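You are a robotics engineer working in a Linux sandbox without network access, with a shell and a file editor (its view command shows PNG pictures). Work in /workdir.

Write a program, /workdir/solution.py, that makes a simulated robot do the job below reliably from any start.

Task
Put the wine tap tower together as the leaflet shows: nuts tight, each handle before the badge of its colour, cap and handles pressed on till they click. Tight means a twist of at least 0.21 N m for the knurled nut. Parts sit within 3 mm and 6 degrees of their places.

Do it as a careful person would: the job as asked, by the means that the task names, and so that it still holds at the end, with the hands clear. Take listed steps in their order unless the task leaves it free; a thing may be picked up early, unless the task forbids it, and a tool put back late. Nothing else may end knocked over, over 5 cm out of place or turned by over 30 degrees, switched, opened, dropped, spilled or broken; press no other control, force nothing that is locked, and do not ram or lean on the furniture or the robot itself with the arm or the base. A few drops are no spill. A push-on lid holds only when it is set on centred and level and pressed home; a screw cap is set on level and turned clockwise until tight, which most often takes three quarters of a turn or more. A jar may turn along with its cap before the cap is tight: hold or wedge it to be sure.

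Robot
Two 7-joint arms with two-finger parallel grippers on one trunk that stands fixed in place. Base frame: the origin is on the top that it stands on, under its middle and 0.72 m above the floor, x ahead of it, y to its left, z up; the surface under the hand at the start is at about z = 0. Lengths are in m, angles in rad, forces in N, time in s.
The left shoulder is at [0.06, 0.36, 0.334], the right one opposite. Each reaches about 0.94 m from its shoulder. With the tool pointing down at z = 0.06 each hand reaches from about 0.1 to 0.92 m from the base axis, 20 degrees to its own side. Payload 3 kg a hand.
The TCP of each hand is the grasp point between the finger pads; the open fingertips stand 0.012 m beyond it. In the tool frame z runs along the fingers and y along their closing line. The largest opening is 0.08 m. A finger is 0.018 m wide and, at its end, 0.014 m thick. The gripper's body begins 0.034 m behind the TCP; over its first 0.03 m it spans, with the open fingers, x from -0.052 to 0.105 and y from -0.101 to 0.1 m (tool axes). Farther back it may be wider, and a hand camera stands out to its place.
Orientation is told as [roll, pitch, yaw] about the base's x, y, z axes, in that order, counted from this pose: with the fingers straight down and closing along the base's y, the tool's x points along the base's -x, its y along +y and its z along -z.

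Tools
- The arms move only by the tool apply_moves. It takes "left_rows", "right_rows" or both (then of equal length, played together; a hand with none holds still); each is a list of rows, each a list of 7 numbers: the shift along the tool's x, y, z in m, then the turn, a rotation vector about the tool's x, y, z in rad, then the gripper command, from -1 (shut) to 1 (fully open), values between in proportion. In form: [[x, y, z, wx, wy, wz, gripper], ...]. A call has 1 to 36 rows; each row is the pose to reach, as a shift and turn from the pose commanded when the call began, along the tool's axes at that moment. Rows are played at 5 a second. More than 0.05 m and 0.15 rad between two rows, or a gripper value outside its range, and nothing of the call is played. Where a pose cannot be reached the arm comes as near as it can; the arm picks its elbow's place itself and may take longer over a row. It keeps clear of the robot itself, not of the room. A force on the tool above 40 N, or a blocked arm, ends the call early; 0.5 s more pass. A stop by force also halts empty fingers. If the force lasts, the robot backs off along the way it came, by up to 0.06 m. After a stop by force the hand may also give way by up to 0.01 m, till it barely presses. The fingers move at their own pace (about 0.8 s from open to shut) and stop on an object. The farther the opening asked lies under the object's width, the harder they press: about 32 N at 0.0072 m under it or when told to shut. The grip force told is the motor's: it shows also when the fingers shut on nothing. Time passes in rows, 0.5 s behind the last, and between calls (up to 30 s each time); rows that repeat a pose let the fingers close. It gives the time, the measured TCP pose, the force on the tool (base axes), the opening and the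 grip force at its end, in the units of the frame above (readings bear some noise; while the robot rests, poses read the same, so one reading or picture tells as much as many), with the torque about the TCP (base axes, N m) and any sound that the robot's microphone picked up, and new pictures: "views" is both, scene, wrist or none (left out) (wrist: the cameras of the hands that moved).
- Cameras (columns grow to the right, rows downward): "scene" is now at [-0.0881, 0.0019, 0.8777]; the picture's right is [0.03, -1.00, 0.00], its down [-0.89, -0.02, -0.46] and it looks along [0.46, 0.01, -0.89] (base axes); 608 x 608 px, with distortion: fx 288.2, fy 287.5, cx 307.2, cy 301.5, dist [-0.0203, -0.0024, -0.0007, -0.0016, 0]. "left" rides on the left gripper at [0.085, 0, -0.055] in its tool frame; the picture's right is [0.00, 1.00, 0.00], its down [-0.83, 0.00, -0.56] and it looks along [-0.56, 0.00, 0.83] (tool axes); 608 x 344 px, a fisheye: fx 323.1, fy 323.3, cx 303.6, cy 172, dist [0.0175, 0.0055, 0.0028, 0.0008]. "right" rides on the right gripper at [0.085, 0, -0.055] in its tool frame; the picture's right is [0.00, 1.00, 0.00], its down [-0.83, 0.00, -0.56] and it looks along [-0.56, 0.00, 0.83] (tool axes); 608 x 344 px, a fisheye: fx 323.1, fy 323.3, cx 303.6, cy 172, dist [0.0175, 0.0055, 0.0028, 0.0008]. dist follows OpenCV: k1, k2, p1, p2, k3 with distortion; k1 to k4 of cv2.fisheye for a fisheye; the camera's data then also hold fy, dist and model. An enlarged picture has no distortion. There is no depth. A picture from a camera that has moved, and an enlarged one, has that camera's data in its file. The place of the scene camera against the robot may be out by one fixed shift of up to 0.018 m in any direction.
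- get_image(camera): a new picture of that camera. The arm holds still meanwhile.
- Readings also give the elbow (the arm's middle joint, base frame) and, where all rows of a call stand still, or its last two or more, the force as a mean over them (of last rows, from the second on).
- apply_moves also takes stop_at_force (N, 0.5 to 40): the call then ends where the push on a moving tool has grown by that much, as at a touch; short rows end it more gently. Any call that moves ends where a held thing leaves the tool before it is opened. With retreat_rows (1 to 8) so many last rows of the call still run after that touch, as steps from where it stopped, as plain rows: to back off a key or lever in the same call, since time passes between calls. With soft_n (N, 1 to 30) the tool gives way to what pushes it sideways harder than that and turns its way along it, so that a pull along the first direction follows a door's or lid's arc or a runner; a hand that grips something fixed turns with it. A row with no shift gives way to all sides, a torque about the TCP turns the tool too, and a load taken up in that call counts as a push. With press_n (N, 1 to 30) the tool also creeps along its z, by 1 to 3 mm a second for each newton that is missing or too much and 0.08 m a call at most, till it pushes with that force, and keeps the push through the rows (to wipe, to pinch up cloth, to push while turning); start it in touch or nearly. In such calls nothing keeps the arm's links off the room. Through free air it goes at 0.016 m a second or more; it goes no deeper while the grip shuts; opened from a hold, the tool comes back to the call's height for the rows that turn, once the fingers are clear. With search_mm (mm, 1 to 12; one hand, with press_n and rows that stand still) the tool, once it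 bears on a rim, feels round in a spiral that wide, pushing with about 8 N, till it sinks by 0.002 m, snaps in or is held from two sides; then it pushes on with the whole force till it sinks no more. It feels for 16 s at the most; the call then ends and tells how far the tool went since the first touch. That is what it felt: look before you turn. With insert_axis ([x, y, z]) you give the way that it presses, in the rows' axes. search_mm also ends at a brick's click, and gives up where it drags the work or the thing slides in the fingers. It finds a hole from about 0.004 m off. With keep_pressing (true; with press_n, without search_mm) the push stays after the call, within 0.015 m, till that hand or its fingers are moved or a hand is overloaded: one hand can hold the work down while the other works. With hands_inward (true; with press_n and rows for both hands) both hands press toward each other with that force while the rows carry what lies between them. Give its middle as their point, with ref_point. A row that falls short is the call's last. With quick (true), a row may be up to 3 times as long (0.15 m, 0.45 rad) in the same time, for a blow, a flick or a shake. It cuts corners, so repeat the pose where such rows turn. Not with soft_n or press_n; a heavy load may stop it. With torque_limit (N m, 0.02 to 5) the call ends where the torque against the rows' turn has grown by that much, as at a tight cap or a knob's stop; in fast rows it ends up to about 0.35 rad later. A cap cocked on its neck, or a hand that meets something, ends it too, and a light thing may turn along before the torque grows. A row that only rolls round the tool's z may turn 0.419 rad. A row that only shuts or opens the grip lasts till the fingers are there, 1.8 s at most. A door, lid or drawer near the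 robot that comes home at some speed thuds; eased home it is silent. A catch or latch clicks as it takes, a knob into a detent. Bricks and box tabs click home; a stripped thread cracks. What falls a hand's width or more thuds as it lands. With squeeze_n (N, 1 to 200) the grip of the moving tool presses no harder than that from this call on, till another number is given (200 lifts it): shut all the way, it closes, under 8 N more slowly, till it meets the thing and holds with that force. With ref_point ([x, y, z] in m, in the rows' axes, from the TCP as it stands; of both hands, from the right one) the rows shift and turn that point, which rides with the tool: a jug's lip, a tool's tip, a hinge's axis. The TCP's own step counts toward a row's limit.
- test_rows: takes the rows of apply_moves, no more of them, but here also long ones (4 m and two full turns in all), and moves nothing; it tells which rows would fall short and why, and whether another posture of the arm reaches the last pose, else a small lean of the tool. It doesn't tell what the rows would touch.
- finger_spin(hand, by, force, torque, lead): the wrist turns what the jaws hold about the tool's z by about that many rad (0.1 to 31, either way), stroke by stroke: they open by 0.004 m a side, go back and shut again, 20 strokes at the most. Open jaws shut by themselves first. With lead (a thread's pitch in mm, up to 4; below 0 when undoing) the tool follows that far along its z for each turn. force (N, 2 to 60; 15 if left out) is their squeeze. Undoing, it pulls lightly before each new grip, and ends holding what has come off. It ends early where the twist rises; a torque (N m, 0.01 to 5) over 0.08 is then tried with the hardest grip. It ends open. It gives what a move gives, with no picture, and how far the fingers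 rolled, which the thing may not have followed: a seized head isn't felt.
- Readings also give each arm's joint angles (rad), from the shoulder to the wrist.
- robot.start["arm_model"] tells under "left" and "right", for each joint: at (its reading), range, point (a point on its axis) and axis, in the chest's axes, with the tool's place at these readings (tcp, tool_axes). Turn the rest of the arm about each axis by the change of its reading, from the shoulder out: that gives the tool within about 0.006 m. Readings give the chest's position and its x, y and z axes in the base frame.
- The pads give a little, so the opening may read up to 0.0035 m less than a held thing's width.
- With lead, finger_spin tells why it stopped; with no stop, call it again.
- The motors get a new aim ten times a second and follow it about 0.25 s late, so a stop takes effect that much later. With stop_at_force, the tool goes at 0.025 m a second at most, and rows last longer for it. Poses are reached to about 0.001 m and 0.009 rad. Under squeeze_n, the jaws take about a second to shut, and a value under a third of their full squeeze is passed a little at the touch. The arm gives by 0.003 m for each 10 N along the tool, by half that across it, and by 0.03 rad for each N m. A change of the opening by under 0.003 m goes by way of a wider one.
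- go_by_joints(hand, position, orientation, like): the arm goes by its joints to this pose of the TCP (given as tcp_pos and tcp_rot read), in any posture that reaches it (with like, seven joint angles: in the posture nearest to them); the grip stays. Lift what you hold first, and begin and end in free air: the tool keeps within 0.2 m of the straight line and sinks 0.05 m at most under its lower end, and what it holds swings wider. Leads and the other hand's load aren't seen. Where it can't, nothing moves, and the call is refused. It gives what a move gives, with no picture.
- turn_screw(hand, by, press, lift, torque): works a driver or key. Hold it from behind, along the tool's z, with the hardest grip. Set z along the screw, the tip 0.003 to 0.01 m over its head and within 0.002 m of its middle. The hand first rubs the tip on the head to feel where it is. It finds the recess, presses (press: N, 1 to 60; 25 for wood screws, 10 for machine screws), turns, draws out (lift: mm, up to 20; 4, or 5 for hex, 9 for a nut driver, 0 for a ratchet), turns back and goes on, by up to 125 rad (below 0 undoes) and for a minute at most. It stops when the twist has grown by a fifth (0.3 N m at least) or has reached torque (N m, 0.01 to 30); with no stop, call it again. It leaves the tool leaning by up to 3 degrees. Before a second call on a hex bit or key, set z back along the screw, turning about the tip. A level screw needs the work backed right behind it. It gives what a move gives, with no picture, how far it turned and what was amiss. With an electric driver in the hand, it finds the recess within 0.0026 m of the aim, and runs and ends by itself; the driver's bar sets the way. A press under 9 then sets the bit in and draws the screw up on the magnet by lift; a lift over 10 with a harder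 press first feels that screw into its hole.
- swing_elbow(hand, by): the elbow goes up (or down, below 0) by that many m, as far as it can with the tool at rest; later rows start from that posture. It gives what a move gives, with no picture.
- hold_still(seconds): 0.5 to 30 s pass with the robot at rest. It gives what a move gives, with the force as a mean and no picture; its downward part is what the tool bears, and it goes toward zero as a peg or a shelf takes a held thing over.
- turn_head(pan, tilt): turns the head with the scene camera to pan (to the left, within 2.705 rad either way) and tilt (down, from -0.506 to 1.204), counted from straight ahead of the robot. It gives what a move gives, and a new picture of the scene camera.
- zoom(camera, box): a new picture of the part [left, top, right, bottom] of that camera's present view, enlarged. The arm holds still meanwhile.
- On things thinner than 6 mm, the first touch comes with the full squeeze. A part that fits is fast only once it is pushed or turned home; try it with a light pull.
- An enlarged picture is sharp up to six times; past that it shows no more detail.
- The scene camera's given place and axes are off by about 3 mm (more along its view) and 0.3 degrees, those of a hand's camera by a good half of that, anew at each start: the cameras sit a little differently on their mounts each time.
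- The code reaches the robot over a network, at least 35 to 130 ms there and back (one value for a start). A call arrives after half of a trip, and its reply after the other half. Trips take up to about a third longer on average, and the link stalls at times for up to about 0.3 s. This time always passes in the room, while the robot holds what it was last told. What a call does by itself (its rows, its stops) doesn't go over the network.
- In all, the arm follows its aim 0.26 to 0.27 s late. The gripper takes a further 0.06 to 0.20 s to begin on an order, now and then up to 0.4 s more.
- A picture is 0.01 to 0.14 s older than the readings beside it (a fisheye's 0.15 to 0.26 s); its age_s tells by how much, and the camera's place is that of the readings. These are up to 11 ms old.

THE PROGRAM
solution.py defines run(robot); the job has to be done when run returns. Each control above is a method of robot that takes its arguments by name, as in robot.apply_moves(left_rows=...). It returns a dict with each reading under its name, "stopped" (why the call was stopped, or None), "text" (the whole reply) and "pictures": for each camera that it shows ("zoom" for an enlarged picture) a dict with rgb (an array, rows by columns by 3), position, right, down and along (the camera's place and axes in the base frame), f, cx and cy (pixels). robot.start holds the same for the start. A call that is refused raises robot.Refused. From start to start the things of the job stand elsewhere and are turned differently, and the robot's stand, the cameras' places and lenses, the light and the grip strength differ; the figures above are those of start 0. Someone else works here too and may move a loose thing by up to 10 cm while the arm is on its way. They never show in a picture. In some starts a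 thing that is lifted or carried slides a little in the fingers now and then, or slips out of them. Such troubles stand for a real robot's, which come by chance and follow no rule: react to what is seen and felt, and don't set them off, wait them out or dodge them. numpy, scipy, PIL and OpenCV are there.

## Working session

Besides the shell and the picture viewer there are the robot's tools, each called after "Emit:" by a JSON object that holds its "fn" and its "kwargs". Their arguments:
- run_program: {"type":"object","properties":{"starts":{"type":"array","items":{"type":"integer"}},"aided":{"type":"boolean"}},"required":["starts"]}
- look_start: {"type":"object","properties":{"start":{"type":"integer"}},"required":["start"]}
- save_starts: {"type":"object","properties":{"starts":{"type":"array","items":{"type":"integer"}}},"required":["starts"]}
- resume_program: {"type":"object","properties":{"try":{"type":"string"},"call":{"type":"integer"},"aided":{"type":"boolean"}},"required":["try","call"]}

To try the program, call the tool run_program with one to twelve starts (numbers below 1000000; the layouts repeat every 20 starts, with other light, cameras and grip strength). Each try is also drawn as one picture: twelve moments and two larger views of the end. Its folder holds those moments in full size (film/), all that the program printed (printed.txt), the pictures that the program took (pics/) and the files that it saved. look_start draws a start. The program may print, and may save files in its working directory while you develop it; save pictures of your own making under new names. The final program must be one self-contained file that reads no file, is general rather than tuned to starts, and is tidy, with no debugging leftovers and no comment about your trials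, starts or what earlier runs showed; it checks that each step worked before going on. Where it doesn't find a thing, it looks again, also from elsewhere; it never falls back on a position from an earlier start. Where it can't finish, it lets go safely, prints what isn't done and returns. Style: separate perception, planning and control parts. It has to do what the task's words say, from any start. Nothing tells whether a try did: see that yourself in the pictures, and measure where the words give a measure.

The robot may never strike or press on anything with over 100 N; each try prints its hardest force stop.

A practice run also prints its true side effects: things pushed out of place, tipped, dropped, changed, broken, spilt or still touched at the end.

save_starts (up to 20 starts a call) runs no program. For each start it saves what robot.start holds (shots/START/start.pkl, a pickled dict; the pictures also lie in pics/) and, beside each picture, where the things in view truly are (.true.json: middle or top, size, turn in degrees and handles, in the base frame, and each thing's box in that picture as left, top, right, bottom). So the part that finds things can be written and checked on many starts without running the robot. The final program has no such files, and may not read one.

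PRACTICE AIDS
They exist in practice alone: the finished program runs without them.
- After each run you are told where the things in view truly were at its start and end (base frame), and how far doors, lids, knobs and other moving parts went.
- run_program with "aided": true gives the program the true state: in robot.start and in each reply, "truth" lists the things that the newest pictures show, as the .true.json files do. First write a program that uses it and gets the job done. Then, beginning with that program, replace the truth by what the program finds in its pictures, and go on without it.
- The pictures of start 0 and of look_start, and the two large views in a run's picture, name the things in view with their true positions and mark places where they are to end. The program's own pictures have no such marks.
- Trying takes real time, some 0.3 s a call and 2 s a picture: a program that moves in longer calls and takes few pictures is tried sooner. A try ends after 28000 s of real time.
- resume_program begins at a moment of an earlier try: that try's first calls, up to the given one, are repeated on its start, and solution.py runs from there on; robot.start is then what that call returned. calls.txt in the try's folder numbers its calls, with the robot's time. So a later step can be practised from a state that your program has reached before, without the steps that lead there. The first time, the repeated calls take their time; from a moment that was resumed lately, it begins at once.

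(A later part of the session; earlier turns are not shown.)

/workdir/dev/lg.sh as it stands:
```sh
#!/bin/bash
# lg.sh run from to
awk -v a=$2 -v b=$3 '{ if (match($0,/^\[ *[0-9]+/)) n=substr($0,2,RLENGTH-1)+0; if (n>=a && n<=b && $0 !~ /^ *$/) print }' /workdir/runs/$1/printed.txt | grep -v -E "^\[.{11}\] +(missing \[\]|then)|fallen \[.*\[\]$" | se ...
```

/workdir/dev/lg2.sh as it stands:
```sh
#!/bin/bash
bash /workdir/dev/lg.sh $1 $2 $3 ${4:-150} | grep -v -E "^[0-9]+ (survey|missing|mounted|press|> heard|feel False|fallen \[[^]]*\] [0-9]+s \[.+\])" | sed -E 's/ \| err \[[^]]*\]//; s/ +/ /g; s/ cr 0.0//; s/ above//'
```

Emit:
{"fn": "run_program", "kwargs": {"starts": [8,14,15,16,40,41,42,43,45,47,50,53], "aided": true}}

```text
start 8: the program ran to its end; ended at 2928 s after 1602 calls; force stops 2, the hardest at 40 N; side effects: tap nut on the floor; picture: runs/036_start8/film.png
truly, at the start (base frame, m): brass lever middle [0.344, 0.448, 0.038], turned -90.0 degrees; nylon washer middle [0.304, 0.438, 0.012], turned -88.0 degrees; brass lever middle [0.344, 0.396, 0.038], turned -90.0 degrees; nylon washer middle [0.3, 0.393, 0.012], turned -99.0 degrees; brass lever middle [0.344, 0.344, 0.038], turned -90.0 degrees; nylon washer middle [0.28, 0.339, 0.012], turned -88.0 degrees; brass lever middle [0.344, 0.292, 0.038], turned -90.0 degrees; nylon washer middle [0.264, 0.292, 0.02], turned -90.0 degrees; knurled nut middle [0.237, -0.181, 0.019], turned -94.0 degrees; green handle middle [0.324, -0.296, 0.048], turned -90.0 degrees; knurled nut middle [0.252, -0.243, 0.019], turned -96.0 degrees; yellow handle middle [0.324, -0.192, 0.048], turned -90.0 degrees; knurled nut middle [0.237, -0.295, 0.019], turned -88.0 degrees;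 pink handle middle [0.324, -0.348, 0.048], turned -90.0 degrees; knurled nut middle [0.248, -0.351, 0.019], turned -90.0 degrees; red handle middle [0.324, -0.244, 0.048], turned -90.0 degrees
truly, at the end (base frame, m): brass lever middle [0.334, 0.006, 0.212], turned -91.0 degrees; nylon washer middle [0.334, 0.005, 0.208], turned -100.0 degrees; brass lever middle [0.334, 0.094, 0.212], turned -49.0 degrees; nylon washer middle [0.334, 0.094, 0.208], turned -169.0 degrees; brass lever middle [0.334, 0.182, 0.212], turned 154.0 degrees; nylon washer middle [0.335, -0.083, 0.208], turned -121.0 degrees; brass lever middle [0.335, -0.082, 0.212], turned -89.0 degrees; nylon washer middle [0.334, 0.182, 0.208], turned -55.0 degrees; knurled nut middle [0.334, 0.182, 0.206], turned -103.0 degrees; green handle middle [0.334, 0.182, 0.261], turned -79.0 degrees; yellow handle middle [0.334, 0.094, 0.261], turned 139.0 degrees; knurled nut middle [0.334, 0.094, 0.206], turned -100.0 degrees; pink handle middle [-0.006, -0.213, 0.011], turned -135.0 degrees; knurled nut middle [0.334, 0.006, 0.206], turned -125.0 degrees; red handle middle [0.31, -0.252, 0.05], turned -78.0 degrees; tower cap middle [0.434, 0.05, 0.243], turned -103.0 degrees

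start 14: the program ran to its end; ended at 2637 s after 1481 calls; force stops 2, the hardest at 40 N; side effects: none; picture: runs/036_start14/film.png
truly, at the start (base frame, m): brass lever middle [0.344, 0.448, 0.038], turned -90.0 degrees; nylon washer middle [0.302, 0.442, 0.012], turned -83.0 degrees; brass lever middle [0.344, 0.396, 0.038], turned -90.0 degrees; nylon washer middle [0.306, 0.364, 0.012], turned -77.0 degrees; brass lever middle [0.344, 0.344, 0.038], turned -90.0 degrees; nylon washer middle [0.264, 0.344, 0.02], turned -90.0 degrees; brass lever middle [0.344, 0.292, 0.038], turned -90.0 degrees; nylon washer middle [0.287, 0.296, 0.012], turned -79.0 degrees; knurled nut middle [0.278, -0.194, 0.019], turned -94.0 degrees; green handle middle [0.324, -0.296, 0.048], turned -90.0 degrees; knurled nut middle [0.258, -0.244, 0.019], turned -96.0 degrees; yellow handle middle [0.324, -0.192, 0.048], turned -90.0 degrees; knurled nut middle [0.244, -0.296, 0.019], turned -90.0 degrees; pink handle middle [0.324, -0.348, 0.048], turned -90.0 degrees; knurled nut middle [0.271, -0.345, 0.019], turned -87.0 degrees; red handle middle [0.324, -0.244, 0.048], turned -90.0 degrees
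truly, at the end (base frame, m): brass lever middle [0.334, 0.182, 0.212], turned 124.0 degrees; nylon washer middle [0.334, 0.182, 0.208], turned -83.0 degrees; brass lever middle [0.391, 0.377, 0.007], turned 1.0 degrees; nylon washer middle [0.14, 0.16, 0.004], turned -122.0 degrees; brass lever middle [0.395, 0.217, 0.189], turned 142.0 degrees; nylon washer middle [0.334, 0.093, 0.208], turned 144.0 degrees; brass lever middle [0.334, 0.094, 0.212], turned 44.0 degrees; nylon washer middle [0.287, 0.296, 0.012], turned -79.0 degrees; knurled nut middle [0.334, 0.182, 0.206], turned 31.0 degrees; green handle middle [0.334, 0.182, 0.261], turned -90.0 degrees; knurled nut middle [0.258, -0.244, 0.019], turned -96.0 degrees; yellow handle middle [0.334, 0.094, 0.261], turned -145.0 degrees; knurled nut middle [0.334, 0.094, 0.206], turned -102.0 degrees; pink handle middle [0.324, -0.348, 0.048], turned -90.0 degrees; knurled nut middle [0.271, -0.345, 0.019], turned -87.0 degrees; red handle middle [0.324, -0.244, 0.048], turned -90.0 degrees

start 15: the program ran to its end; ended at 1795 s after 1113 calls; force stops 0; side effects: tap handle on the floor; picture: runs/036_start15/film.png
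truly, at the start (base frame, m): brass lever middle [0.344, 0.448, 0.038], turned -90.0 degrees; nylon washer middle [0.307, 0.372, 0.012], turned -92.0 degrees; brass lever middle [0.344, 0.396, 0.038], turned -90.0 degrees; nylon washer middle [0.302, 0.412, 0.012], turned -101.0 degrees; brass lever middle [0.344, 0.344, 0.038], turned -90.0 degrees; nylon washer middle [0.299, 0.302, 0.012], turned -89.0 degrees; brass lever middle [0.344, 0.292, 0.038], turned -90.0 degrees; nylon washer middle [0.264, 0.292, 0.02], turned -90.0 degrees; knurled nut middle [0.264, -0.189, 0.019], turned -83.0 degrees; green handle middle [0.324, -0.296, 0.048], turned -90.0 degrees; knurled nut middle [0.25, -0.239, 0.019], turned -84.0 degrees; yellow handle middle [0.324, -0.192, 0.048], turned -90.0 degrees; knurled nut middle [0.247, -0.295, 0.019], turned -86.0 degrees; pink handle middle [0.324, -0.348, 0.048], turned -90.0 degrees; knurled nut middle [0.257, -0.345, 0.019], turned -95.0 degrees; red handle middle [0.324, -0.244, 0.048], turned -90.0 degrees
truly, at the end (base frame, m): brass lever middle [0.334, 0.007, 0.212], turned -92.0 degrees; nylon washer middle [0.334, -0.082, 0.208], turned -113.0 degrees; brass lever middle [0.334, 0.094, 0.212], turned -85.0 degrees; nylon washer middle [0.334, 0.007, 0.208], turned -158.0 degrees; brass lever middle [0.333, 0.182, 0.212], turned -91.0 degrees; nylon washer middle [0.334, 0.094, 0.208], turned -176.0 degrees; brass lever middle [0.334, -0.083, 0.212], turned -166.0 degrees; nylon washer middle [0.333, 0.181, 0.208], turned -56.0 degrees; knurled nut middle [0.334, 0.094, 0.206], turned -87.0 degrees; green handle middle [0.333, 0.182, 0.261], turned -89.0 degrees; knurled nut middle [0.334, 0.182, 0.206],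 turned -97.0 degrees; yellow handle middle [-0.158, -0.122, -0.703], turned 79.0 degrees; knurled nut middle [0.334, 0.006, 0.206], turned -95.0 degrees; pink handle middle [0.334, 0.007, 0.261], turned -90.0 degrees; knurled nut middle [0.334, -0.082, 0.206], turned -141.0 degrees; red handle middle [0.334, -0.083, 0.261], turned -89.0 degrees

start 16: the program ran to its end; ended at 2147 s after 1195 calls; force stops 0; side effects: none; picture: runs/036_start16/film.png
truly, at the start (base frame, m): brass lever middle [0.344, 0.448, 0.038], turned -90.0 degrees; nylon washer middle [0.3, 0.436, 0.012], turned -105.0 degrees; brass lever middle [0.344, 0.396, 0.038], turned -90.0 degrees; nylon washer middle [0.308, 0.383, 0.012], turned -96.0 degrees; brass lever middle [0.344, 0.344, 0.038], turned -90.0 degrees; nylon washer middle [0.264, 0.344, 0.02], turned -90.0 degrees; brass lever middle [0.344, 0.292, 0.038], turned -90.0 degrees; nylon washer middle [0.278, 0.296, 0.016], turned -74.0 degrees; knurled nut middle [0.24, -0.186, 0.019], turned -77.0 degrees; green handle middle [0.324, -0.296, 0.048], turned -90.0 degrees; knurled nut middle [0.241, -0.245, 0.019], turned -94.0 degrees; yellow handle middle [0.324, -0.192, 0.048], turned -90.0 degrees; knurled nut middle [0.244, -0.296, 0.019], turned -90.0 degrees; pink handle middle [0.324, -0.348, 0.048], turned -90.0 degrees; knurled nut middle [0.27, -0.358, 0.019], turned -87.0 degrees; red handle middle [0.324, -0.244, 0.048], turned -90.0 degrees
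truly, at the end (base frame, m): brass lever middle [0.399, 0.016, 0.222], turned -94.0 degrees; nylon washer middle [0.3, 0.436, 0.012], turned -105.0 degrees; brass lever middle [0.335, 0.094, 0.212], turned 6.0 degrees; nylon washer middle [0.333, 0.006, 0.208], turned -96.0 degrees; brass lever middle [0.334, 0.182, 0.212], turned -90.0 degrees; nylon washer middle [0.334, 0.182, 0.208], turned -160.0 degrees; brass lever middle [0.334, 0.005, 0.212], turned -112.0 degrees; nylon washer middle [0.334, 0.095, 0.208], turned 56.0 degrees; knurled nut middle [0.334, 0.182, 0.206], turned -88.0 degrees; green handle middle [0.334, 0.182, 0.261], turned -44.0 degrees; knurled nut middle [0.334, 0.094, 0.206], turned -102.0 degrees; yellow handle middle [0.335, 0.094, 0.261], turned -179.0 degrees; knurled nut middle [0.334, 0.006, 0.206], turned -100.0 degrees; pink handle middle [0.334, 0.005, 0.261], turned -90.0 degrees; knurled nut middle [0.27, -0.358, 0.019], turned -87.0 degrees; red handle middle [0.324, -0.244, 0.048], turned -90.0 degrees

start 40: the program ran to its end; ended at 2000 s after 1290 calls; force stops 0; side effects: none; picture: runs/036_start40/film.png
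truly, at the start (base frame, m): brass lever middle [0.344, 0.448, 0.038], turned -90.0 degrees; nylon washer middle [0.281, 0.437, 0.012], turned -94.0 degrees; brass lever middle [0.344, 0.396, 0.038], turned -90.0 degrees; nylon washer middle [0.284, 0.399, 0.012], turned -91.0 degrees; brass lever middle [0.344, 0.344, 0.038], turned -90.0 degrees; nylon washer middle [0.302, 0.331, 0.012], turned -107.0 degrees; brass lever middle [0.344, 0.292, 0.038], turned -90.0 degrees; nylon washer middle [0.264, 0.292, 0.02], turned -90.0 degrees; knurled nut middle [0.266, -0.184, 0.019], turned -88.0 degrees; green handle middle [0.324, -0.296, 0.048], turned -90.0 degrees; knurled nut middle [0.272, -0.242, 0.019], turned -94.0 degrees; yellow handle middle [0.324, -0.192, 0.048], turned -90.0 degrees; knurled nut middle [0.26, -0.293, 0.019], turned -84.0 degrees; pink handle middle [0.324, -0.348, 0.048], turned -90.0 degrees; knurled nut middle [0.272, -0.347, 0.019], turned -85.0 degrees; red handle middle [0.324, -0.244, 0.048], turned -90.0 degrees
truly, at the end (base frame, m): brass lever middle [0.334, 0.006, 0.212], turned -112.0 degrees; nylon washer middle [0.334, -0.082, 0.208], turned -21.0 degrees; brass lever middle [0.334, 0.094, 0.212], turned -74.0 degrees; nylon washer middle [0.334, 0.006, 0.208], turned 35.0 degrees; brass lever middle [0.334, 0.182, 0.212], turned -90.0 degrees; nylon washer middle [0.334, 0.094, 0.208], turned -109.0 degrees; brass lever middle [0.334, -0.082, 0.212], turned -88.0 degrees; nylon washer middle [0.334, 0.182, 0.208], turned -56.0 degrees; knurled nut middle [0.334, 0.182, 0.206], turned 31.0 degrees; green handle middle [0.334, 0.182, 0.261], turned -90.0 degrees; knurled nut middle [0.362, 0.063, 0.026], turned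 -139.0 degrees; yellow handle middle [0.334, 0.094, 0.261], turned -135.0 degrees; knurled nut middle [0.334, 0.094, 0.206], turned -96.0 degrees; pink handle middle [0.324, -0.348, 0.048], turned -90.0 degrees; knurled nut middle [0.334, -0.082, 0.206], turned 9.0 degrees; red handle middle [0.334, -0.082, 0.261], turned -89.0 degrees

start 41: the program ran to its end; ended at 2687 s after 1647 calls; force stops 0; side effects: none; picture: runs/036_start41/film.png
truly, at the start (base frame, m): brass lever middle [0.344, 0.448, 0.038], turned -90.0 degrees; nylon washer middle [0.284, 0.447, 0.012], turned -85.0 degrees; brass lever middle [0.344, 0.396, 0.038], turned -90.0 degrees; nylon washer middle [0.301, 0.337, 0.012], turned -108.0 degrees; brass lever middle [0.344, 0.344, 0.038], turned -90.0 degrees; nylon washer middle [0.306, 0.297, 0.012], turned -76.0 degrees; brass lever middle [0.344, 0.292, 0.038], turned -90.0 degrees; nylon washer middle [0.264, 0.292, 0.02], turned -90.0 degrees; knurled nut middle [0.233, -0.186, 0.019], turned -89.0 degrees; green handle middle [0.324, -0.296, 0.048], turned -90.0 degrees; knurled nut middle [0.262, -0.241, 0.019], turned -92.0 degrees; yellow handle middle [0.324, -0.192, 0.048], turned -90.0 degrees; knurled nut middle [0.249, -0.296, 0.019], turned -85.0 degrees; pink handle middle [0.324, -0.348, 0.048], turned -90.0 degrees; knurled nut middle [0.259, -0.352, 0.019], turned -64.0 degrees; red handle middle [0.324, -0.244, 0.048], turned -90.0 degrees
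truly, at the end (base frame, m): brass lever middle [0.334, 0.006, 0.212], turned 91.0 degrees; nylon washer middle [0.334, 0.094, 0.208], turned -166.0 degrees; brass lever middle [0.334, 0.095, 0.212], turned -57.0 degrees; nylon washer middle [0.334, 0.005, 0.208], turned -97.0 degrees; brass lever middle [0.334, 0.182, 0.212], turned -95.0 degrees; nylon washer middle [0.334, -0.082, 0.208], turned -102.0 degrees; brass lever middle [0.334, -0.082, 0.212], turned -91.0 degrees; nylon washer middle [0.334, 0.182, 0.208], turned -55.0 degrees; knurled nut middle [0.334, 0.182, 0.206], turned -101.0 degrees; green handle middle [0.334, 0.182, 0.261], turned -90.0 degrees; knurled nut middle [0.334, 0.094, 0.206], turned -101.0 degrees; yellow handle middle [0.334, 0.095, 0.261], turned -147.0 degrees; knurled nut middle [0.334, -0.082, 0.206], turned -4.0 degrees; pink handle middle [0.334, 0.006, 0.261], turned -90.0 degrees; knurled nut middle [0.334, 0.006, 0.206], turned -87.0 degrees; red handle middle [0.334, -0.082, 0.261], turned 115.0 degrees

start 42: the program ran to its end; ended at 2017 s after 1020 calls; force stops 0; side effects: none; picture: runs/036_start42/film.png
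truly, at the start (base frame, m): brass lever middle [0.344, 0.448, 0.038], turned -90.0 degrees; nylon washer middle [0.3, 0.391, 0.012], turned -89.0 degrees; brass lever middle [0.344, 0.396, 0.038], turned -90.0 degrees; nylon washer middle [0.264, 0.396, 0.02], turned -90.0 degrees; brass lever middle [0.344, 0.344, 0.038], turned -90.0 degrees; nylon washer middle [0.304, 0.333, 0.012], turned -52.0 degrees; brass lever middle [0.344, 0.292, 0.038], turned -90.0 degrees; nylon washer middle [0.264, 0.292, 0.02], turned -90.0 degrees; knurled nut middle [0.244, -0.192, 0.019], turned -90.0 degrees; green handle middle [0.324, -0.296, 0.048], turned -90.0 degrees; knurled nut middle [0.24, -0.246, 0.019], turned -92.0 degrees; yellow handle middle [0.324, -0.192, 0.048], turned -90.0 degrees; knurled nut middle [0.244, -0.299, 0.019], turned -85.0 degrees; pink handle middle [0.324, -0.348, 0.048], turned -90.0 degrees; knurled nut middle [0.24, -0.356, 0.019], turned -87.0 degrees; red handle middle [0.324, -0.244, 0.048], turned -90.0 degrees
truly, at the end (base frame, m): brass lever middle [0.334, 0.095, 0.212], turned -67.0 degrees; nylon washer middle [0.334, 0.095, 0.208], turned -159.0 degrees; brass lever middle [0.398, 0.084, 0.219], turned -92.0 degrees; nylon washer middle [0.334, 0.182, 0.208], turned -113.0 degrees; brass lever middle [0.334, 0.182, 0.212], turned -99.0 degrees; nylon washer middle [0.349, 0.045, 0.017], turned -73.0 degrees; brass lever middle [0.334, 0.006, 0.212], turned -76.0 degrees; nylon washer middle [0.264, 0.292, 0.02], turned -90.0 degrees; knurled nut middle [0.334, 0.182, 0.206], turned -70.0 degrees; green handle middle [0.265, -0.593, 0.011], turned -162.0 degrees; knurled nut middle [0.334, 0.094, 0.206], turned -103.0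 degrees; yellow handle middle [0.334, 0.095, 0.261], turned -147.0 degrees; knurled nut middle [0.244, -0.299, 0.019], turned -85.0 degrees; pink handle middle [0.324, -0.348, 0.048], turned -90.0 degrees; knurled nut middle [0.24, -0.356, 0.019], turned -87.0 degrees; red handle middle [0.324, -0.244, 0.048], turned -90.0 degrees

start 43: the program ran to its end; ended at 2398 s after 1351 calls; force stops 1, the hardest at 40 N; side effects: none; picture: runs/036_start43/film.png
truly, at the start (base frame, m): brass lever middle [0.344, 0.448, 0.038], turned -90.0 degrees; nylon washer middle [0.302, 0.39, 0.012], turned -100.0 degrees; brass lever middle [0.344, 0.396, 0.038], turned -90.0 degrees; nylon washer middle [0.264, 0.396, 0.02], turned -90.0 degrees; brass lever middle [0.344, 0.344, 0.038], turned -90.0 degrees; nylon washer middle [0.302, 0.334, 0.012], turned -96.0 degrees; brass lever middle [0.344, 0.292, 0.038], turned -90.0 degrees; nylon washer middle [0.264, 0.292, 0.02], turned -90.0 degrees; knurled nut middle [0.263, -0.186, 0.019], turned -95.0 degrees; green handle middle [0.324, -0.296, 0.048], turned -90.0 degrees; knurled nut middle [0.256, -0.243, 0.019], turned -90.0 degrees; yellow handle middle [0.324, -0.192, 0.048], turned -90.0 degrees; knurled nut middle [0.244, -0.296, 0.019], turned -90.0 degrees; pink handle middle [0.324, -0.348, 0.048], turned -90.0 degrees; knurled nut middle [0.26, -0.35, 0.019], turned -79.0 degrees; red handle middle [0.324, -0.244, 0.048], turned -90.0 degrees
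truly, at the end (base frame, m): brass lever middle [0.334, 0.006, 0.212], turned -90.0 degrees; nylon washer middle [0.334, 0.006, 0.208], turned -102.0 degrees; brass lever middle [0.334, 0.095, 0.212], turned -68.0 degrees; nylon washer middle [0.334, 0.094, 0.208], turned 171.0 degrees; brass lever middle [0.333, 0.183, 0.212], turned -92.0 degrees; nylon washer middle [0.334, -0.082, 0.208], turned -107.0 degrees; brass lever middle [0.334, -0.082, 0.212], turned 6.0 degrees; nylon washer middle [0.333, 0.182, 0.208], turned -61.0 degrees; knurled nut middle [0.334, 0.182, 0.206], turned -48.0 degrees; green handle middle [0.333, 0.183, 0.261], turned -90.0 degrees; knurled nut middle [0.334, 0.006, 0.206], turned -99.0 degrees; yellow handle middle [0.334, 0.095, 0.261], turned -156.0 degrees; knurled nut middle [0.334, 0.094, 0.206], turned -98.0 degrees; pink handle middle [0.334, 0.006, 0.261], turned -90.0 degrees; knurled nut middle [0.384, -0.012, 0.015], turned -86.0 degrees; red handle middle [0.324, -0.244, 0.048], turned -90.0 degrees

start 45: the program ran to its end; ended at 2256 s after 1466 calls; force stops 0; side effects: none; picture: runs/036_start45/film.png
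truly, at the start (base frame, m): brass lever middle [0.344, 0.448, 0.038], turned -90.0 degrees; nylon washer middle [0.307, 0.436, 0.012], turned -120.0 degrees; brass lever middle [0.344, 0.396, 0.038], turned -90.0 degrees; nylon washer middle [0.307, 0.337, 0.012], turned -97.0 degrees; brass lever middle [0.344, 0.344, 0.038], turned -90.0 degrees; nylon washer middle [0.266, 0.329, 0.016], turned -87.0 degrees; brass lever middle [0.344, 0.292, 0.038], turned -90.0 degrees; nylon washer middle [0.264, 0.292, 0.02], turned -90.0 degrees; knurled nut middle [0.257, -0.196, 0.019], turned -89.0 degrees; green handle middle [0.324, -0.296, 0.048], turned -90.0 degrees; knurled nut middle [0.244, -0.244, 0.019], turned -90.0 degrees; yellow handle middle [0.324, -0.192, 0.048], turned -90.0 degrees; knurled nut middle [0.249, -0.297, 0.019], turned -94.0 degrees; pink handle middle [0.324, -0.348, 0.048], turned -90.0 degrees; knurled nut middle [0.257, -0.358, 0.019], turned -84.0 degrees; red handle middle [0.324, -0.244, 0.048], turned -90.0 degrees
truly, at the end (base frame, m): brass lever middle [0.333, 0.006, 0.212], turned 159.0 degrees; nylon washer middle [0.333, 0.007, 0.208], turned 89.0 degrees; brass lever middle [0.334, 0.094, 0.212], turned -88.0 degrees; nylon washer middle [0.334, 0.093, 0.208], turned -98.0 degrees; brass lever middle [0.334, 0.182, 0.212], turned -86.0 degrees; nylon washer middle [0.334, -0.083, 0.208], turned -85.0 degrees; brass lever middle [0.334, -0.082, 0.212], turned -76.0 degrees; nylon washer middle [0.333, 0.182, 0.208], turned -55.0 degrees; knurled nut middle [0.334, 0.006, 0.206], turned -98.0 degrees; green handle middle [0.334, 0.182, 0.261], turned -4.0 degrees; knurled nut middle [0.334, 0.094, 0.206], turned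 -117.0 degrees; yellow handle middle [0.334, 0.094, 0.261], turned -5.0 degrees; knurled nut middle [0.334, 0.182, 0.206], turned -80.0 degrees; pink handle middle [0.333, 0.006, 0.261], turned -90.0 degrees; knurled nut middle [0.334, -0.082, 0.206], turned -130.0 degrees; red handle middle [0.344, -0.044, 0.024], turned -9.0 degrees

start 47: the program ran to its end; ended at 2347 s after 1379 calls; force stops 0; side effects: none; picture: runs/036_start47/film.png
truly, at the start (base frame, m): brass lever middle [0.344, 0.448, 0.038], turned -90.0 degrees; nylon washer middle [0.276, 0.432, 0.012], turned -91.0 degrees; brass lever middle [0.344, 0.396, 0.038], turned -90.0 degrees; nylon washer middle [0.302, 0.359, 0.012], turned -101.0 degrees; brass lever middle [0.344, 0.344, 0.038], turned -90.0 degrees; nylon washer middle [0.264, 0.344, 0.02], turned -90.0 degrees; brass lever middle [0.344, 0.292, 0.038], turned -90.0 degrees; nylon washer middle [0.307, 0.31, 0.012], turned -69.0 degrees; knurled nut middle [0.266, -0.181, 0.019], turned -93.0 degrees; green handle middle [0.324, -0.296, 0.048], turned -90.0 degrees; knurled nut middle [0.237, -0.237, 0.019], turned -88.0 degrees; yellow handle middle [0.324, -0.192, 0.048], turned -90.0 degrees; knurled nut middle [0.242, -0.292, 0.019], turned -99.0 degrees; pink handle middle [0.324, -0.348, 0.048], turned -90.0 degrees; knurled nut middle [0.26, -0.347, 0.019], turned -92.0 degrees; red handle middle [0.324, -0.244, 0.048], turned -90.0 degrees
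truly, at the end (base frame, m): brass lever middle [0.4, -0.019, 0.223], turned -80.0 degrees; nylon washer middle [0.276, 0.432, 0.012], turned -91.0 degrees; brass lever middle [0.334, 0.094, 0.212], turned -59.0 degrees; nylon washer middle [0.334, 0.093, 0.208], turned -172.0 degrees; brass lever middle [0.334, 0.182, 0.212], turned -91.0 degrees; nylon washer middle [0.333, 0.182, 0.208], turned -150.0 degrees; brass lever middle [0.334, 0.006, 0.212], turned -67.0 degrees; nylon washer middle [0.334, 0.005, 0.208], turned -90.0 degrees; knurled nut middle [0.334, 0.094, 0.206], turned -116.0 degrees; green handle middle [0.334, 0.182, 0.261], turned -90.0 degrees; knurled nut middle [0.334, 0.182, 0.206], turned -39.0 degrees; yellow handle middle [0.334, -0.193, 0.049], turned -81.0 degrees; knurled nut middle [0.334, 0.006, 0.206], turned -97.0 degrees; pink handle middle [0.334, 0.006, 0.261], turned -90.0 degrees; knurled nut middle [0.26, -0.347, 0.019], turned -92.0 degrees; red handle middle [0.324, -0.244, 0.048], turned -90.0 degrees

start 50: the program ran to its end; ended at 1946 s after 1296 calls; force stops 0; side effects: none; picture: runs/036_start50/film.png
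truly, at the start (base frame, m): brass lever middle [0.344, 0.448, 0.038], turned -90.0 degrees; nylon washer middle [0.309, 0.44, 0.012], turned -103.0 degrees; brass lever middle [0.344, 0.396, 0.038], turned -90.0 degrees; nylon washer middle [0.299, 0.391, 0.012], turned -95.0 degrees; brass lever middle [0.344, 0.344, 0.038], turned -90.0 degrees; nylon washer middle [0.308, 0.336, 0.012], turned -109.0 degrees; brass lever middle [0.344, 0.292, 0.038], turned -90.0 degrees; nylon washer middle [0.264, 0.31, 0.012], turned -89.0 degrees; knurled nut middle [0.253, -0.19, 0.019], turned -109.0 degrees; green handle middle [0.324, -0.296, 0.048], turned -90.0 degrees; knurled nut middle [0.245, -0.248, 0.019], turned -88.0 degrees; yellow handle middle [0.324, -0.192, 0.048], turned -90.0 degrees; knurled nut middle [0.236, -0.297, 0.019], turned -86.0 degrees; pink handle middle [0.324, -0.348, 0.048], turned -90.0 degrees; knurled nut middle [0.252, -0.353, 0.019], turned -97.0 degrees; red handle middle [0.324, -0.244, 0.048], turned -90.0 degrees
truly, at the end (base frame, m): brass lever middle [0.334, 0.006, 0.212], turned -89.0 degrees; nylon washer middle [0.334, 0.006, 0.208], turned -78.0 degrees; brass lever middle [0.334, 0.095, 0.212], turned -90.0 degrees; nylon washer middle [0.334, 0.094, 0.208], turned -164.0 degrees; brass lever middle [0.334, 0.181, 0.212], turned -89.0 degrees; nylon washer middle [0.334, 0.182, 0.208], turned 10.0 degrees; brass lever middle [0.334, -0.082, 0.212], turned -90.0 degrees; nylon washer middle [0.335, -0.082, 0.208], turned -136.0 degrees; knurled nut middle [0.334, 0.182, 0.206], turned 29.0 degrees; green handle middle [0.334, 0.181, 0.261], turned -89.0 degrees; knurled nut middle [0.334, 0.094, 0.206], turned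 -96.0 degrees; yellow handle middle [0.334, 0.095, 0.261], turned -147.0 degrees; knurled nut middle [0.334, 0.006, 0.206], turned -95.0 degrees; pink handle middle [0.334, 0.006, 0.261], turned -102.0 degrees; knurled nut middle [0.334, -0.082, 0.206], turned -79.0 degrees; red handle middle [0.334, -0.082, 0.261], turned -91.0 degrees

start 53: the program ran to its end; ended at 2683 s after 1296 calls; force stops 0; side effects: none; picture: runs/036_start53/film.png
truly, at the start (base frame, m): brass lever middle [0.344, 0.448, 0.038], turned -90.0 degrees; nylon washer middle [0.297, 0.445, 0.012], turned -95.0 degrees; brass lever middle [0.344, 0.396, 0.038], turned -90.0 degrees; nylon washer middle [0.279, 0.393, 0.016], turned -99.0 degrees; brass lever middle [0.344, 0.344, 0.038], turned -90.0 degrees; nylon washer middle [0.264, 0.344, 0.02], turned -90.0 degrees; brass lever middle [0.344, 0.292, 0.038], turned -90.0 degrees; nylon washer middle [0.303, 0.329, 0.012], turned -93.0 degrees; knurled nut middle [0.244, -0.192, 0.019], turned -90.0 degrees; green handle middle [0.324, -0.296, 0.048], turned -90.0 degrees; knurled nut middle [0.244, -0.244, 0.019], turned -90.0 degrees; yellow handle middle [0.324, -0.192, 0.048], turned -90.0 degrees; knurled nut middle [0.267, -0.296, 0.019], turned -96.0 degrees; pink handle middle [0.324, -0.348, 0.048], turned -90.0 degrees; knurled nut middle [0.276, -0.346, 0.019], turned -93.0 degrees; red handle middle [0.324, -0.244, 0.048], turned -90.0 degrees
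truly, at the end (base frame, m): brass lever middle [0.334, 0.006, 0.212], turned 175.0 degrees; nylon washer middle [0.334, -0.082, 0.208], turned -83.0 degrees; brass lever middle [0.334, 0.094, 0.212], turned -86.0 degrees; nylon washer middle [0.334, 0.094, 0.208], turned -167.0 degrees; brass lever middle [0.334, 0.182, 0.212], turned -91.0 degrees; nylon washer middle [0.334, 0.182, 0.208], turned 177.0 degrees; brass lever middle [0.334, -0.082, 0.212], turned 119.0 degrees; nylon washer middle [0.334, 0.006, 0.208], turned -93.0 degrees; knurled nut middle [0.334, 0.182, 0.206], turned -100.0 degrees; green handle middle [0.324, -0.296, 0.048], turned -90.0 degrees; knurled nut middle [0.334, 0.094, 0.206], turned -99.0 degrees; yellow handle middle [0.324, -0.192, 0.048], turned -90.0 degrees; knurled nut middle [0.334, 0.006, 0.206], turned -169.0 degrees; pink handle middle [0.324, -0.348, 0.048], turned -90.0 degrees; knurled nut middle [0.266, -0.356, 0.024], turned -24.0 degrees; red handle middle [0.324, -0.244, 0.048], turned -90.0 degrees
```

```bash
cd /workdir; cat > dev/res.sh <<'E'
#!/bin/bash
for d in /workdir/runs/$1_start*; do echo -n "== ${d##*start}: "; grep -E "FORCED|RESULT (FAIL|ok.*forced)|left the tool|END cpu|Error" $d/printed.txt | sed -E 's/^\[ *([0-9]+) +[0-9.]+\]/\1/; s/ +> stopped.*left the tool.*/ SLIP/' | tr '\n' ';' | sed -E 's/RESULT //g; s/ +/ /g; s/forced //g; s/FORCED/F/g; s/ handle//g; s/Hopeless//g'; echo; done
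E
bash dev/res.sh 036
```

```text
== 14: 127 F lever [0.4 0.18 0.31];167 SLIP;466 ok lever 1 645;930 FAIL lever 3 ('no lever is to be found');1096 FAIL lever 4 ('no lever is to be found');1150 F nut [ 0.24 -0.3 0.07];1300 ok nut 2 254;1359 F yellow [ 0.32 -0.19 0.11];1474 ok 2 216;1476 END cpu 825;
== 15: 99 F cap [ 0.46 -0.09 0.29];134 SLIP;182 ok cap 180;412 F lever [0.34 0.29 0.09];503 ok lever 4 222;917 F yellow [ 0.27 -0.16 0.34];1040 FAIL 2 ('no yellow is to be found');1111 END cpu 257;
== 16: 273 F lever [0.36 0.39 0.13];401 ok lever 2 245;426 F lever [0.4 0.02 0.31];541 ok lever 3 255;642 FAIL lever 4 ('no lever is to be found');658 F washer [0.29 0.34 0.21];712 ok washer 2 115;994 F green [ 0.32 -0.3 0.11];1075 ok 1 240;1089 F yellow [ 0.32 -0.19 0.11];1166 ok 2 186;1192 END cpu 504;
== 40: 198 F nut [ 0.27 -0.18 0.07];300 ok nut 1 192;349 F lever [0.41 0.25 0.34];568 ok lever 3 399;658 F washer [0.36 0.34 0.3 ];781 ok washer 3 212;802 F washer [0.42 0.18 0.31];859 ok washer 4 114;1005 F nut [ 0.32 -0.04 0.29];1097 FAIL nut 3 ('no hand can get at the nut');1286 END cpu 378;
== 41: 128 F lever [0.37 0.36 0.22];238 ok lever 1 215;389 F lever [0.37 0.22 0.33];441 SLIP;514 ok lever 2 248;533 F lever [0.41 0.24 0.34];876 ok lever 3 694;1152 F nut [ 0.25 -0.3 0.07];1292 ok nut 3 237;1548 F red [ 0.34 -0.18 0.31];1622 ok 4 117;1624 END cpu 813;
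== 42: 135 F lever [0.37 0.33 0.22];239 ok lever 1 212;289 F nut [ 0.33 -0.05 0.27];389 ok nut 1 206;407 F lever [0.41 0.1 0.31];504 ok lever 2 202;626 FAIL lever 4 ('no lever is to be found');676 F washer [0.35 0.1 0.3 ];761 FAIL washer 3 ('no hand can get at the washer');863 F green [ 0.32 -0.3 0.11];983 FAIL 1 ('no green is to be found');1019 END cpu 777;
== 43: 152 F washer [0.26 0.4 0.33];198 ok washer 1 107;306 F lever [0.41 0.1 0.31];360 ok lever 2 125;407 F lever [0.34 0.32 0.09];499 ok lever 4 200;515 F washer [0.32 0.34 0.06];569 ok washer 2 112;617 F washer [0.3 0.34 0.06];701 ok washer 4 324;907 F nut [ 0.31 -0.22 0.24];995 SLIP;1140 FAIL nut 4 ('the nut could not be put on');1229 F yellow [0.42 0.11 0.36];1315 ok 2 224;1347 END cpu 788;
== 45: 322 F lever [0.34 0.45 0.09];454 ok lever 3 268;475 F lever [ 0.33 -0.08 0.32];481 ok lever 4 39;530 F washer [0.39 0.15 0.28];671 ok washer 3 267;1020 F green [ 0.32 -0.29 0.29];1124 ok 1 190;1276 F red [ 0.34 -0.19 0.31];1459 FAIL 4 ('no red is to be found');1460 END cpu 342;
== 47: 201 F nut [ 0.28 -0.19 0.23];488 ok nut 1 500;505 F lever [0.35 0.39 0.33];606 ok lever 2 183;630 F lever [ 0.41 -0.02 0.31];738 ok lever 3 226;834 FAIL lever 4 ('no lever is to be found');1147 F green [ 0.39 -0.15 0.34];1201 ok 1 114;1347 FAIL 2 ('no yellow is to be found');1377 END cpu 639;
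== 50: 158 F washer [0.32 0.29 0.24];268 ok washer 1 194;292 F nut [ 0.25 -0.19 0.07];437 ok nut 1 276;582 F washer [0.32 0.43 0.25];634 ok washer 3 99;895 F nut [ 0.26 -0.36 0.1 ];1141 ok nut 4 437;1219 F pink [ 0.32 -0.35 0.12];1261 ok 3 81;1293 END cpu 252;
== 53: 92 F cap [ 0.43 -0.24 0.3 ];308 FAIL cap ('no cap is to be found');521 F lever [0.33 0.01 0.33];619 ok lever 3 218;636 SLIP;667 F lever [0.4 0.38 0.25];771 ok lever 4 276;891 F washer [0.3 0.45 0.07];940 ok washer 4 88;1248 F nut [ 0.28 -0.35 0.07];1294 END cpu 1554;
== 8: 89 F cap [ 0.4 -0.28 0.08];127 ok cap 103;144 F lever [0.36 0.36 0.09];198 ok lever 1 119;324 F lever [0.34 0.4 0.33];423 ok lever 2 199;585 F nut [ 0.22 -0.17 0.49];739 SLIP;858 ok nut 2 556;1011 F yellow [ 0.32 -0.19 0.12];1222 FAIL nut 4 ('the nut could not be put on');1241 F green [ 0.32 -0.3 0.11];1336 ok 1 225;1420 F pink [ 0.42 -0.02 0.37];1593 FAIL 3 ('no pink is to be found');1594 END cpu 1341;
```

```bash
cd /workdir; for a in "16 426 500" "42 407 470" "47 630 700" "43 306 345"; do set -- $a; echo "== $a"; bash dev/lg.sh 036_start$1 $2 $3 200 | grep -v -E "inhand|feel F|mounted|barred|miss " | head -14; done; ls runs/036_start{16,42,47}/d*FP*
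```

```text
== 16 426 500
426 FORCED lever [0.4  0.02 0.31]
  the lever slipped out of the fingers
433 survey [([566.7 25.7] 0.08) ([357.0 466.2] 0.08)]
446 missing ['lever'] 5s
452 perched ['lever'] 8s ['lever [399.6 17.3 223.2] tilt 0.0 sc 0.81 | err [-0.4 1.3 0.2] tt 2']
452 choose Seat lever left [0.4   0.017 0.244 0.8   0.1  ] st 0.048 lean 0.10 skew 0.00 cr 0.0 above cost 2.44 0.5s
457 again None moved None
  the lever is no longer where it was
460 survey [([399.6 17.3] 0.08)]
467 missing ['lever'] 4s
473 perched ['lever'] 9s ['lever [399.5 17.1 222.3] tilt 0.0 sc 0.76 | err [-0.5 1.1 -0.7] tt 2']
473 choose Seat lever right [0.4   0.017 0.243 0.8   0.   ] st 0.048 lean 0.00 skew 0.00 cr 0.0 above cost 2.82 0.4s
479 again None moved None
  the lever is no longer where it was
== 42 407 470
407 FORCED lever [0.41 0.1  0.31]
  the lever slipped out of the fingers
414 survey [([564.5 135.9] 0.08) ([355.1 407.8] 0.08)]
418 reach_any left False 0 0.0s []
427 fallen ['lever'] 3s ['lever [342.8 448.0 36.6] tilt 0.0 sc 0.87 | err [-1.2 0.0 -1.4] tt 0']
427 missing ['lever'] 7s
433 perched ['lever'] 9s ['lever [397.8 100.9 224.0] tilt 0.0 sc 0.69 | err [-1.2 -0.1 1.0] tt 0']
433 choose Seat lever left [ 0.398  0.101  0.244 -0.4    0.   ] st 0.048 lean 0.00 skew 0.00 cr 0.0 above cost 2.16 1.0s
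438 again None moved None
  the lever is no longer where it was
441 survey [([397.8 100.9] 0.08)]
448 missing ['lever'] 4s
454 perched ['lever'] 8s ['lever [398.3 101.0 223.2] tilt 0.0 sc 0.75 | err [-0.7 -0.0 0.2] tt 0']
454 choose Seat lever left [ 0.398  0.101  0.244 -1.     0.   ] st 0.048 lean 0.00 skew 0.00 cr 0.0 above cost 2.24 1.0s
== 47 630 700
630 FORCED lever [ 0.41 -0.02  0.31]
  the lever slipped out of the fingers
637 survey [([567.3 -25.5] 0.08) ([357.0 461.4] 0.08)]
652 missing ['lever'] 4s
659 perched ['lever'] 7s ['lever [397.7 -16.2 223.6] tilt 0.0 sc 0.75 | err [-1.3 -0.2 0.6] tt 1']
659 choose Seat lever right [ 0.398 -0.016  0.244  0.     0.1  ] st 0.048 lean 0.10 skew 0.00 cr 0.0 above cost 1.89 1.3s
664 again None moved None
  the lever is no longer where it was
667 survey [([397.7 -16.2] 0.08)]
671 reach_any right False 0 0.0s []
674 missing ['lever'] 4s
680 perched ['lever'] 9s ['lever [397.7 -15.9 221.7] tilt 0.0 sc 0.75 | err [-1.3 0.1 -1.3] tt 1']
680 choose Seat lever left [ 0.398 -0.016  0.242  0.     0.1  ] st 0.048 lean 0.10 skew 0.00 cr 0.0 above cost 2.50 0.7s
686 again None moved None
== 43 306 345
306 FORCED lever [0.41 0.1  0.31]
  the lever slipped out of the fingers
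313 survey [([552.7 138.0] 0.09) ([359.3 409.6] 0.08)]
326 fallen ['lever' 'washer'] 5s ['lever [342.3 447.6 39.1] tilt 0.0 sc 0.95 | err [-1.7 -0.4 1.1] tt 0']
326 missing ['lever' 'washer'] 13s
332 perched ['lever'] 11s ['lever [397.2 104.6 228.1] tilt 50.2 sc 0.68 | err [0.2 -0.4 -0.9] tt 50']
332 choose Seat lever left [ 0.382  0.106  0.242 -0.072 -0.35 ] st 0.048 lean 0.53 skew 0.00 cr 0.0 above cost 3.26 0.4s
337 again lever [397.8 104.7 228.5] tilt 51.0 sc 0.50 | err [0.8 -0.3 -0.5] tt 50 moved [0.7 0.1 0.4]
runs/036_start16/d0452_surveyFP9.jpg
runs/036_start16/d0473_surveyFP11.jpg
runs/036_start16/d0494_surveyFP13.jpg
runs/036_start42/d0433_surveyFP11.jpg
runs/036_start42/d0454_surveyFP13.jpg
runs/036_start42/d0475_surveyFP15.jpg
runs/036_start47/d0659_surveyFP16.jpg
runs/036_start47/d0680_surveyFP18.jpg
runs/036_start47/d0701_surveyFP20.jpg
```

```bash
cd /workdir; python3 - <<'E'
import cv2,numpy as np,glob
fs=['runs/036_start16/d0452_surveyFP9.jpg','runs/036_start16/d0457_again.jpg','runs/036_start42/d0438_again.jpg','runs/036_start47/d0664_again.jpg']
cv2.imwrite('/tmp/m.png',np.hstack([cv2.resize(cv2.imread(f),(400,400)) for f in fs]))
E
bash dev/lg.sh 036_start53 92 310 200 | grep -v -E "inhand|feel F|mounted|barred|miss |reach_any" | head -50
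```

```text
92 FORCED cap [ 0.43 -0.24  0.3 ]
93 > heard: thud
  the cap slipped out of the fingers
99 survey [([421.1 -246.9] 0.12) ([480.1 -237.7] 0.06)]
112 fallen ['cap'] 11s ['cap [428.2 -239.6 39.7] tilt 0.0 sc 1.06']
112 + cap [428.2 -239.6 39.7] tilt 0.0 sc 1.06
112 choose Seat cap right [ 0.428 -0.24   0.056 -0.6    0.1  ] st 0.035 lean 0.10 skew 0.00 cr 0.0 above cost 1.23 1.0s
119 again cap [427.8 -239.5 39.7] tilt 0.0 sc 0.89 moved [-0.5 0.0 -0.0]
146 feel True tcp [433.7 49.9 258.9] foot [433.3 49.2 221.5] F [0.1 -0.6 0.2] w 0.0235
147 press 12 {} foot [433.9 49.7 221.3] F [0.1 0.8 9.0]
148 > heard: snap
148 press 20 {} foot [434.0 49.5 220.3] F [-5.3 -5.7 18.2]
  the right hand did not get through: it fell short
153 survey [([615.8 64.6] 0.11) ([425.9 -243.9] 0.11)]
167 fallen ['cap'] 11s ['cap [408.5 -252.8 29.0] tilt 134.4 sc 0.65']
167 + cap [408.5 -252.8 29.0] tilt 134.4 sc 0.65
167 choose Seat cap None 0.0s
167 choose Siding cap None 0.1s
167 choose thorough Siding cap right [ 0.409 -0.263  0.059  2.623 -0.8  ] st 0.035 lean 1.97 skew 0.66 cr 0.0 above cost 5.65 1.8s
  the cap is moved to a free place first
173 again None moved None
  the cap is no longer where it was
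177 survey [([408.5 -252.8] 0.08) ([235.0 -434.3] 0.07)]
190 fallen ['cap'] 5s ['cap [402.4 -251.8 27.7] tilt 135.9 sc 0.53']
190 + cap [402.4 -251.8 27.7] tilt 135.9 sc 0.53
190 choose Seat cap None 0.0s
190 choose Siding cap None 0.1s
190 choose thorough Siding cap right [ 0.403 -0.242  0.059 -3.103 -0.8  ] st 0.035 lean 2.44 skew 0.69 cr 0.0 above cost 6.94 2.1s
  the cap is moved to a free place first
197 again None moved None
  the cap is no longer where it was
202 survey [([402.4 -251.8] 0.08)]
209 fallen ['cap'] 6s ['cap [408.5 -249.8 28.3] tilt 135.5 sc 0.54']
209 missing ['cap'] 7s
209 survey [([402.4 -251.8] 0.17)]
215 missing ['cap'] 64s
215 survey [([584.0 49.3] 0.17)]
222 missing ['cap'] 56s
222 survey [([583.9 -200.7] 0.17)]
229 missing ['cap'] 52s
229 survey [([584.1 299.3] 0.17)]
230 missing ['cap'] 0s
230 survey [([583.8 -430.7] 0.17)]
236 missing ['cap'] 45s
236 survey [([584.1 529.3] 0.17)]
237 missing ['cap'] 0s
237 survey [([354.0 49.4] 0.17)]
243 missing ['cap'] 78s
243 survey [([353.9 -200.6] 0.17)]
250 missing ['cap'] 67s
```

View /tmp/m.png

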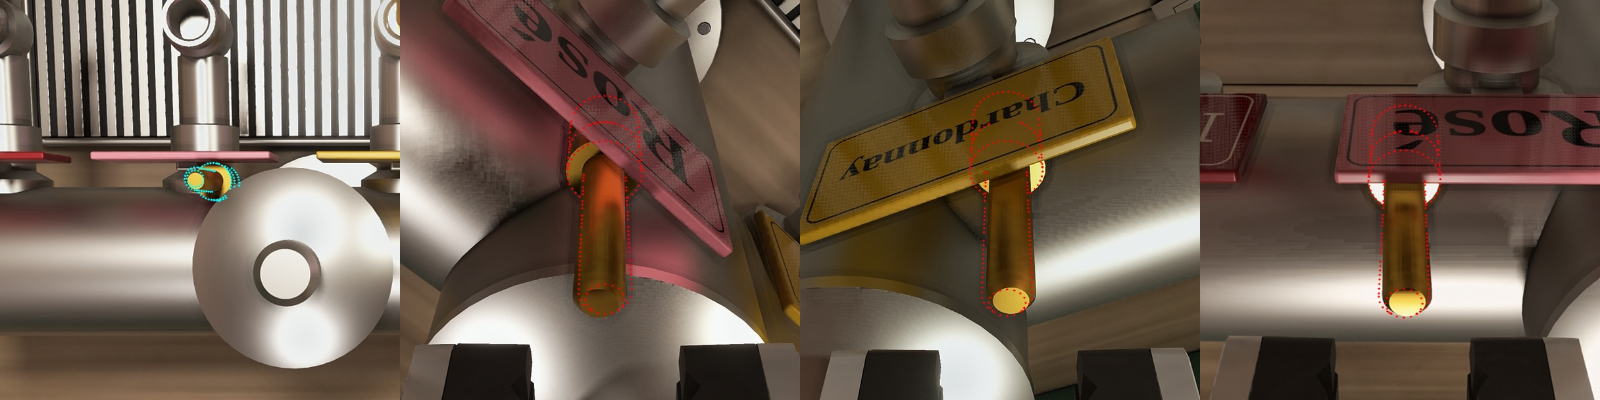

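```bash
cd /workdir; bash dev/lg.sh 036_start53 119 152 230 | grep -E "barred|miss |reach_any|gbj|>|inhand" | head; grep -h "did not get through" runs/03[3-6]*/printed.txt | sort | uniq -c; echo; echo "== 47"; bash dev/lg2.sh 036_start47 201 420 170 | grep -v -E "inhand|barred|miss |reach_any" | head -40;  bash dev/lg2.sh 036_start47 1201 1270 170 | grep -v -E "inhand|barred|miss |reach_any" | head -12
```

```text
134 inhand cap [434.0 48.8 280.2] tilt 0.3 sc 0.71 d [0.0 -0.7 -0.5]
148 > heard: snap
150 miss right [-0.1 -0.5 -12.0] [0.    0.006] goal [ 0.434  0.05   0.308 -0.402  0.1  ] rows 5 T 1.6 [0.76 0.08 0.04 2.06 0.11 1.04 1.15]
      1   the right hand did not get through: it fell short

== 47
201 FORCED nut [ 0.28 -0.19 0.23]
 the nut slipped out of the fingers
222 + nut [300.0 -191.3 25.6] tilt 143.5 sc 0.67 tt 131
222 + yellow handle [341.5 -193.6 47.3] tilt 0.0 sc 0.75 tt 17
222 choose Seat nut None 0.2s
222 choose Siding nut left [ 0.294 -0.19 0.034 2.941 0.65 ] st 0.003 lean -3.12 skew 0.08 slanting cost 7.35 2.2s
 the nut is moved to a free place first
231 again nut [301.5 -191.1 23.3] tilt 127.5 sc 0.63 tt 131 moved [1.5 0.3 -2.2]
 the nut lies otherwise than it seemed to
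237 choose Seat nut None 0.1s
237 choose Siding nut left [ 0.294 -0.19 0.03 0.019 -0.45 ] st 0.003 lean -2.69 skew 0.21 slanting cost 6.99 1.7s
 the nut is moved to a free place first
245 again nut [300.1 -191.9 27.4] tilt 129.3 sc 0.76 tt 131 moved [-1.4 -0.8 4.0]
254 feel True tcp [543.5 -273.3 23.7] foot [544.3 -272.2 24.0] F [-0.3 0.1 1.0] w 0.0307
283 + nut [528.9 -291.3 6.9] tilt 180.0 sc 0.69 tt 180
283 choose Seat nut None 0.9s
283 choose Siding nut right [ 0.528 -0.291 0.017 0.262 -0.35 ] st 0.003 lean 2.79 skew 0.00 cost 5.78 2.7s
 the nut is moved to a free place first
289 again nut [527.7 -291.8 10.5] tilt 180.0 sc 0.72 tt 180 moved [-1.1 -0.5 3.6]
300 feel True tcp [562.9 -349.1 24.1] foot [563.3 -350.2 24.0] F [-0.5 0.8 -0.6] w 0.0309
332 + nut [562.0 -348.6 15.2] tilt 88.1 sc 0.61 tt 90
332 choose Seat nut right [ 0.558 -0.338 0.017 1.779 0.85 ] st 0.021 lean -0.69 skew 0.13 cost 4.63 0.7s
338 again nut [562.3 -348.9 13.9] tilt 91.2 sc 0.69 tt 90 moved [0.3 -0.3 -1.3]
 the fingers did not close on the nut
363 + nut [558.8 -350.8 14.8] tilt 91.1 sc 0.61 tt 90
363 choose Seat nut right [ 0.561 -0.362 0.017 -1.355 0.85 ] st 0.021 lean -0.74 skew 0.00 cost 4.11 0.8s
370 again nut [563.4 -354.8 18.1] tilt 79.5 sc 0.58 tt 90 moved [4.6 -4.1 3.3]
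 the nut lies otherwise than it seemed to
375 choose Seat nut right [ 0.565 -0.366 0.022 -1.458 0.65 ] st 0.021 lean -0.74 skew 0.00 cost 5.97 0.5s
381 again nut [562.6 -350.4 18.8] tilt 93.4 sc 0.69 tt 90 moved [-0.8 4.5 0.7]
 the nut lies otherwise than it seemed to
385 choose Seat nut None 0.1s
385 choose Siding nut right [ 0.56 -0.34 0.02 -1.337 -0.45 ] st 0.021 lean 1.18 skew 0.00 cost 2.52 2.7s
 the nut is moved to a free place first
391 again nut [559.8 -351.2 15.3] tilt 89.6 sc 0.80 tt 90 moved [-2.7 -0.8 -3.6]
 the nut lies otherwise than it seemed to
395 choose Seat nut left [ 0.557 -0.34 0.018 1.801 0.85 ] st 0.021 lean -0.71 skew 0.00 cost 4.12 0.3s
402 again nut [559.7 -350.3 13.2] tilt 90.2 sc 0.74 tt 90 moved [-0.2 0.9 -2.1]
1201 RESULT ok handle 1 forced 114
1204 choose Seat yellow handle right [ 0.342 -0.194 0.078 1. 0.1 ] st 0.065 lean 0.10 skew 0.00 cost 1.17 0.9s
1210 again None moved None
 the yellow handle is no longer where it was
1221 + yellow handle [341.5 -194.0 47.6] tilt 0.0 sc 0.70 tt 16
1227 choose Seat yellow handle right [ 0.341 -0.194 0.075 1.6 0.1 ] st 0.065 lean 0.10 skew 0.00 cost 1.86 1.0s
1233 again None moved None
 the yellow handle is no longer where it was
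```

```bash
cd /workdir; for s in 8 14 43; do echo "== $s"; grep -n -E "> stopped" runs/036_start$s/printed.txt | grep -v "left the tool" | cut -c1-220 | head -8; done; grep -h -E "> stopped" runs/035_start9/printed.txt | grep -v "left the tool" | cut -c1-220
```

```text
== 8
97:[ 353  586.1]    > stopped in row 9 (left hand): the force on the tool passed its limit at 40 N (the readings are from after the stop); the commanded pose is now the measured one
100:[ 362  603.8]    > stopped in row 1 (left hand): the force on the tool passed its limit at 40 N (the readings are from after the stop); the commanded pose is now the measured one
== 14
104:[ 274  456.5]    > stopped in row 3 (left hand): the force on the tool passed its limit at 40 N (the readings are from after the stop); the commanded pose is now the measured one
506:[1458 2607.8]    > stopped in row 9 (right hand): the force on the tool passed its limit at 40 N (the readings are from after the stop); the commanded pose is now the measured one
== 43
70:[ 274  429.2]    > stopped in row 1 (left hand): the force on the tool passed its limit at 40 N (the readings are from after the stop); the commanded pose is now the measured one
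[ 396  754.6]    > stopped in row 1 (left hand): the force on the tool passed its limit at 40 N (the readings are from after the stop); the commanded pose is now the measured one
```

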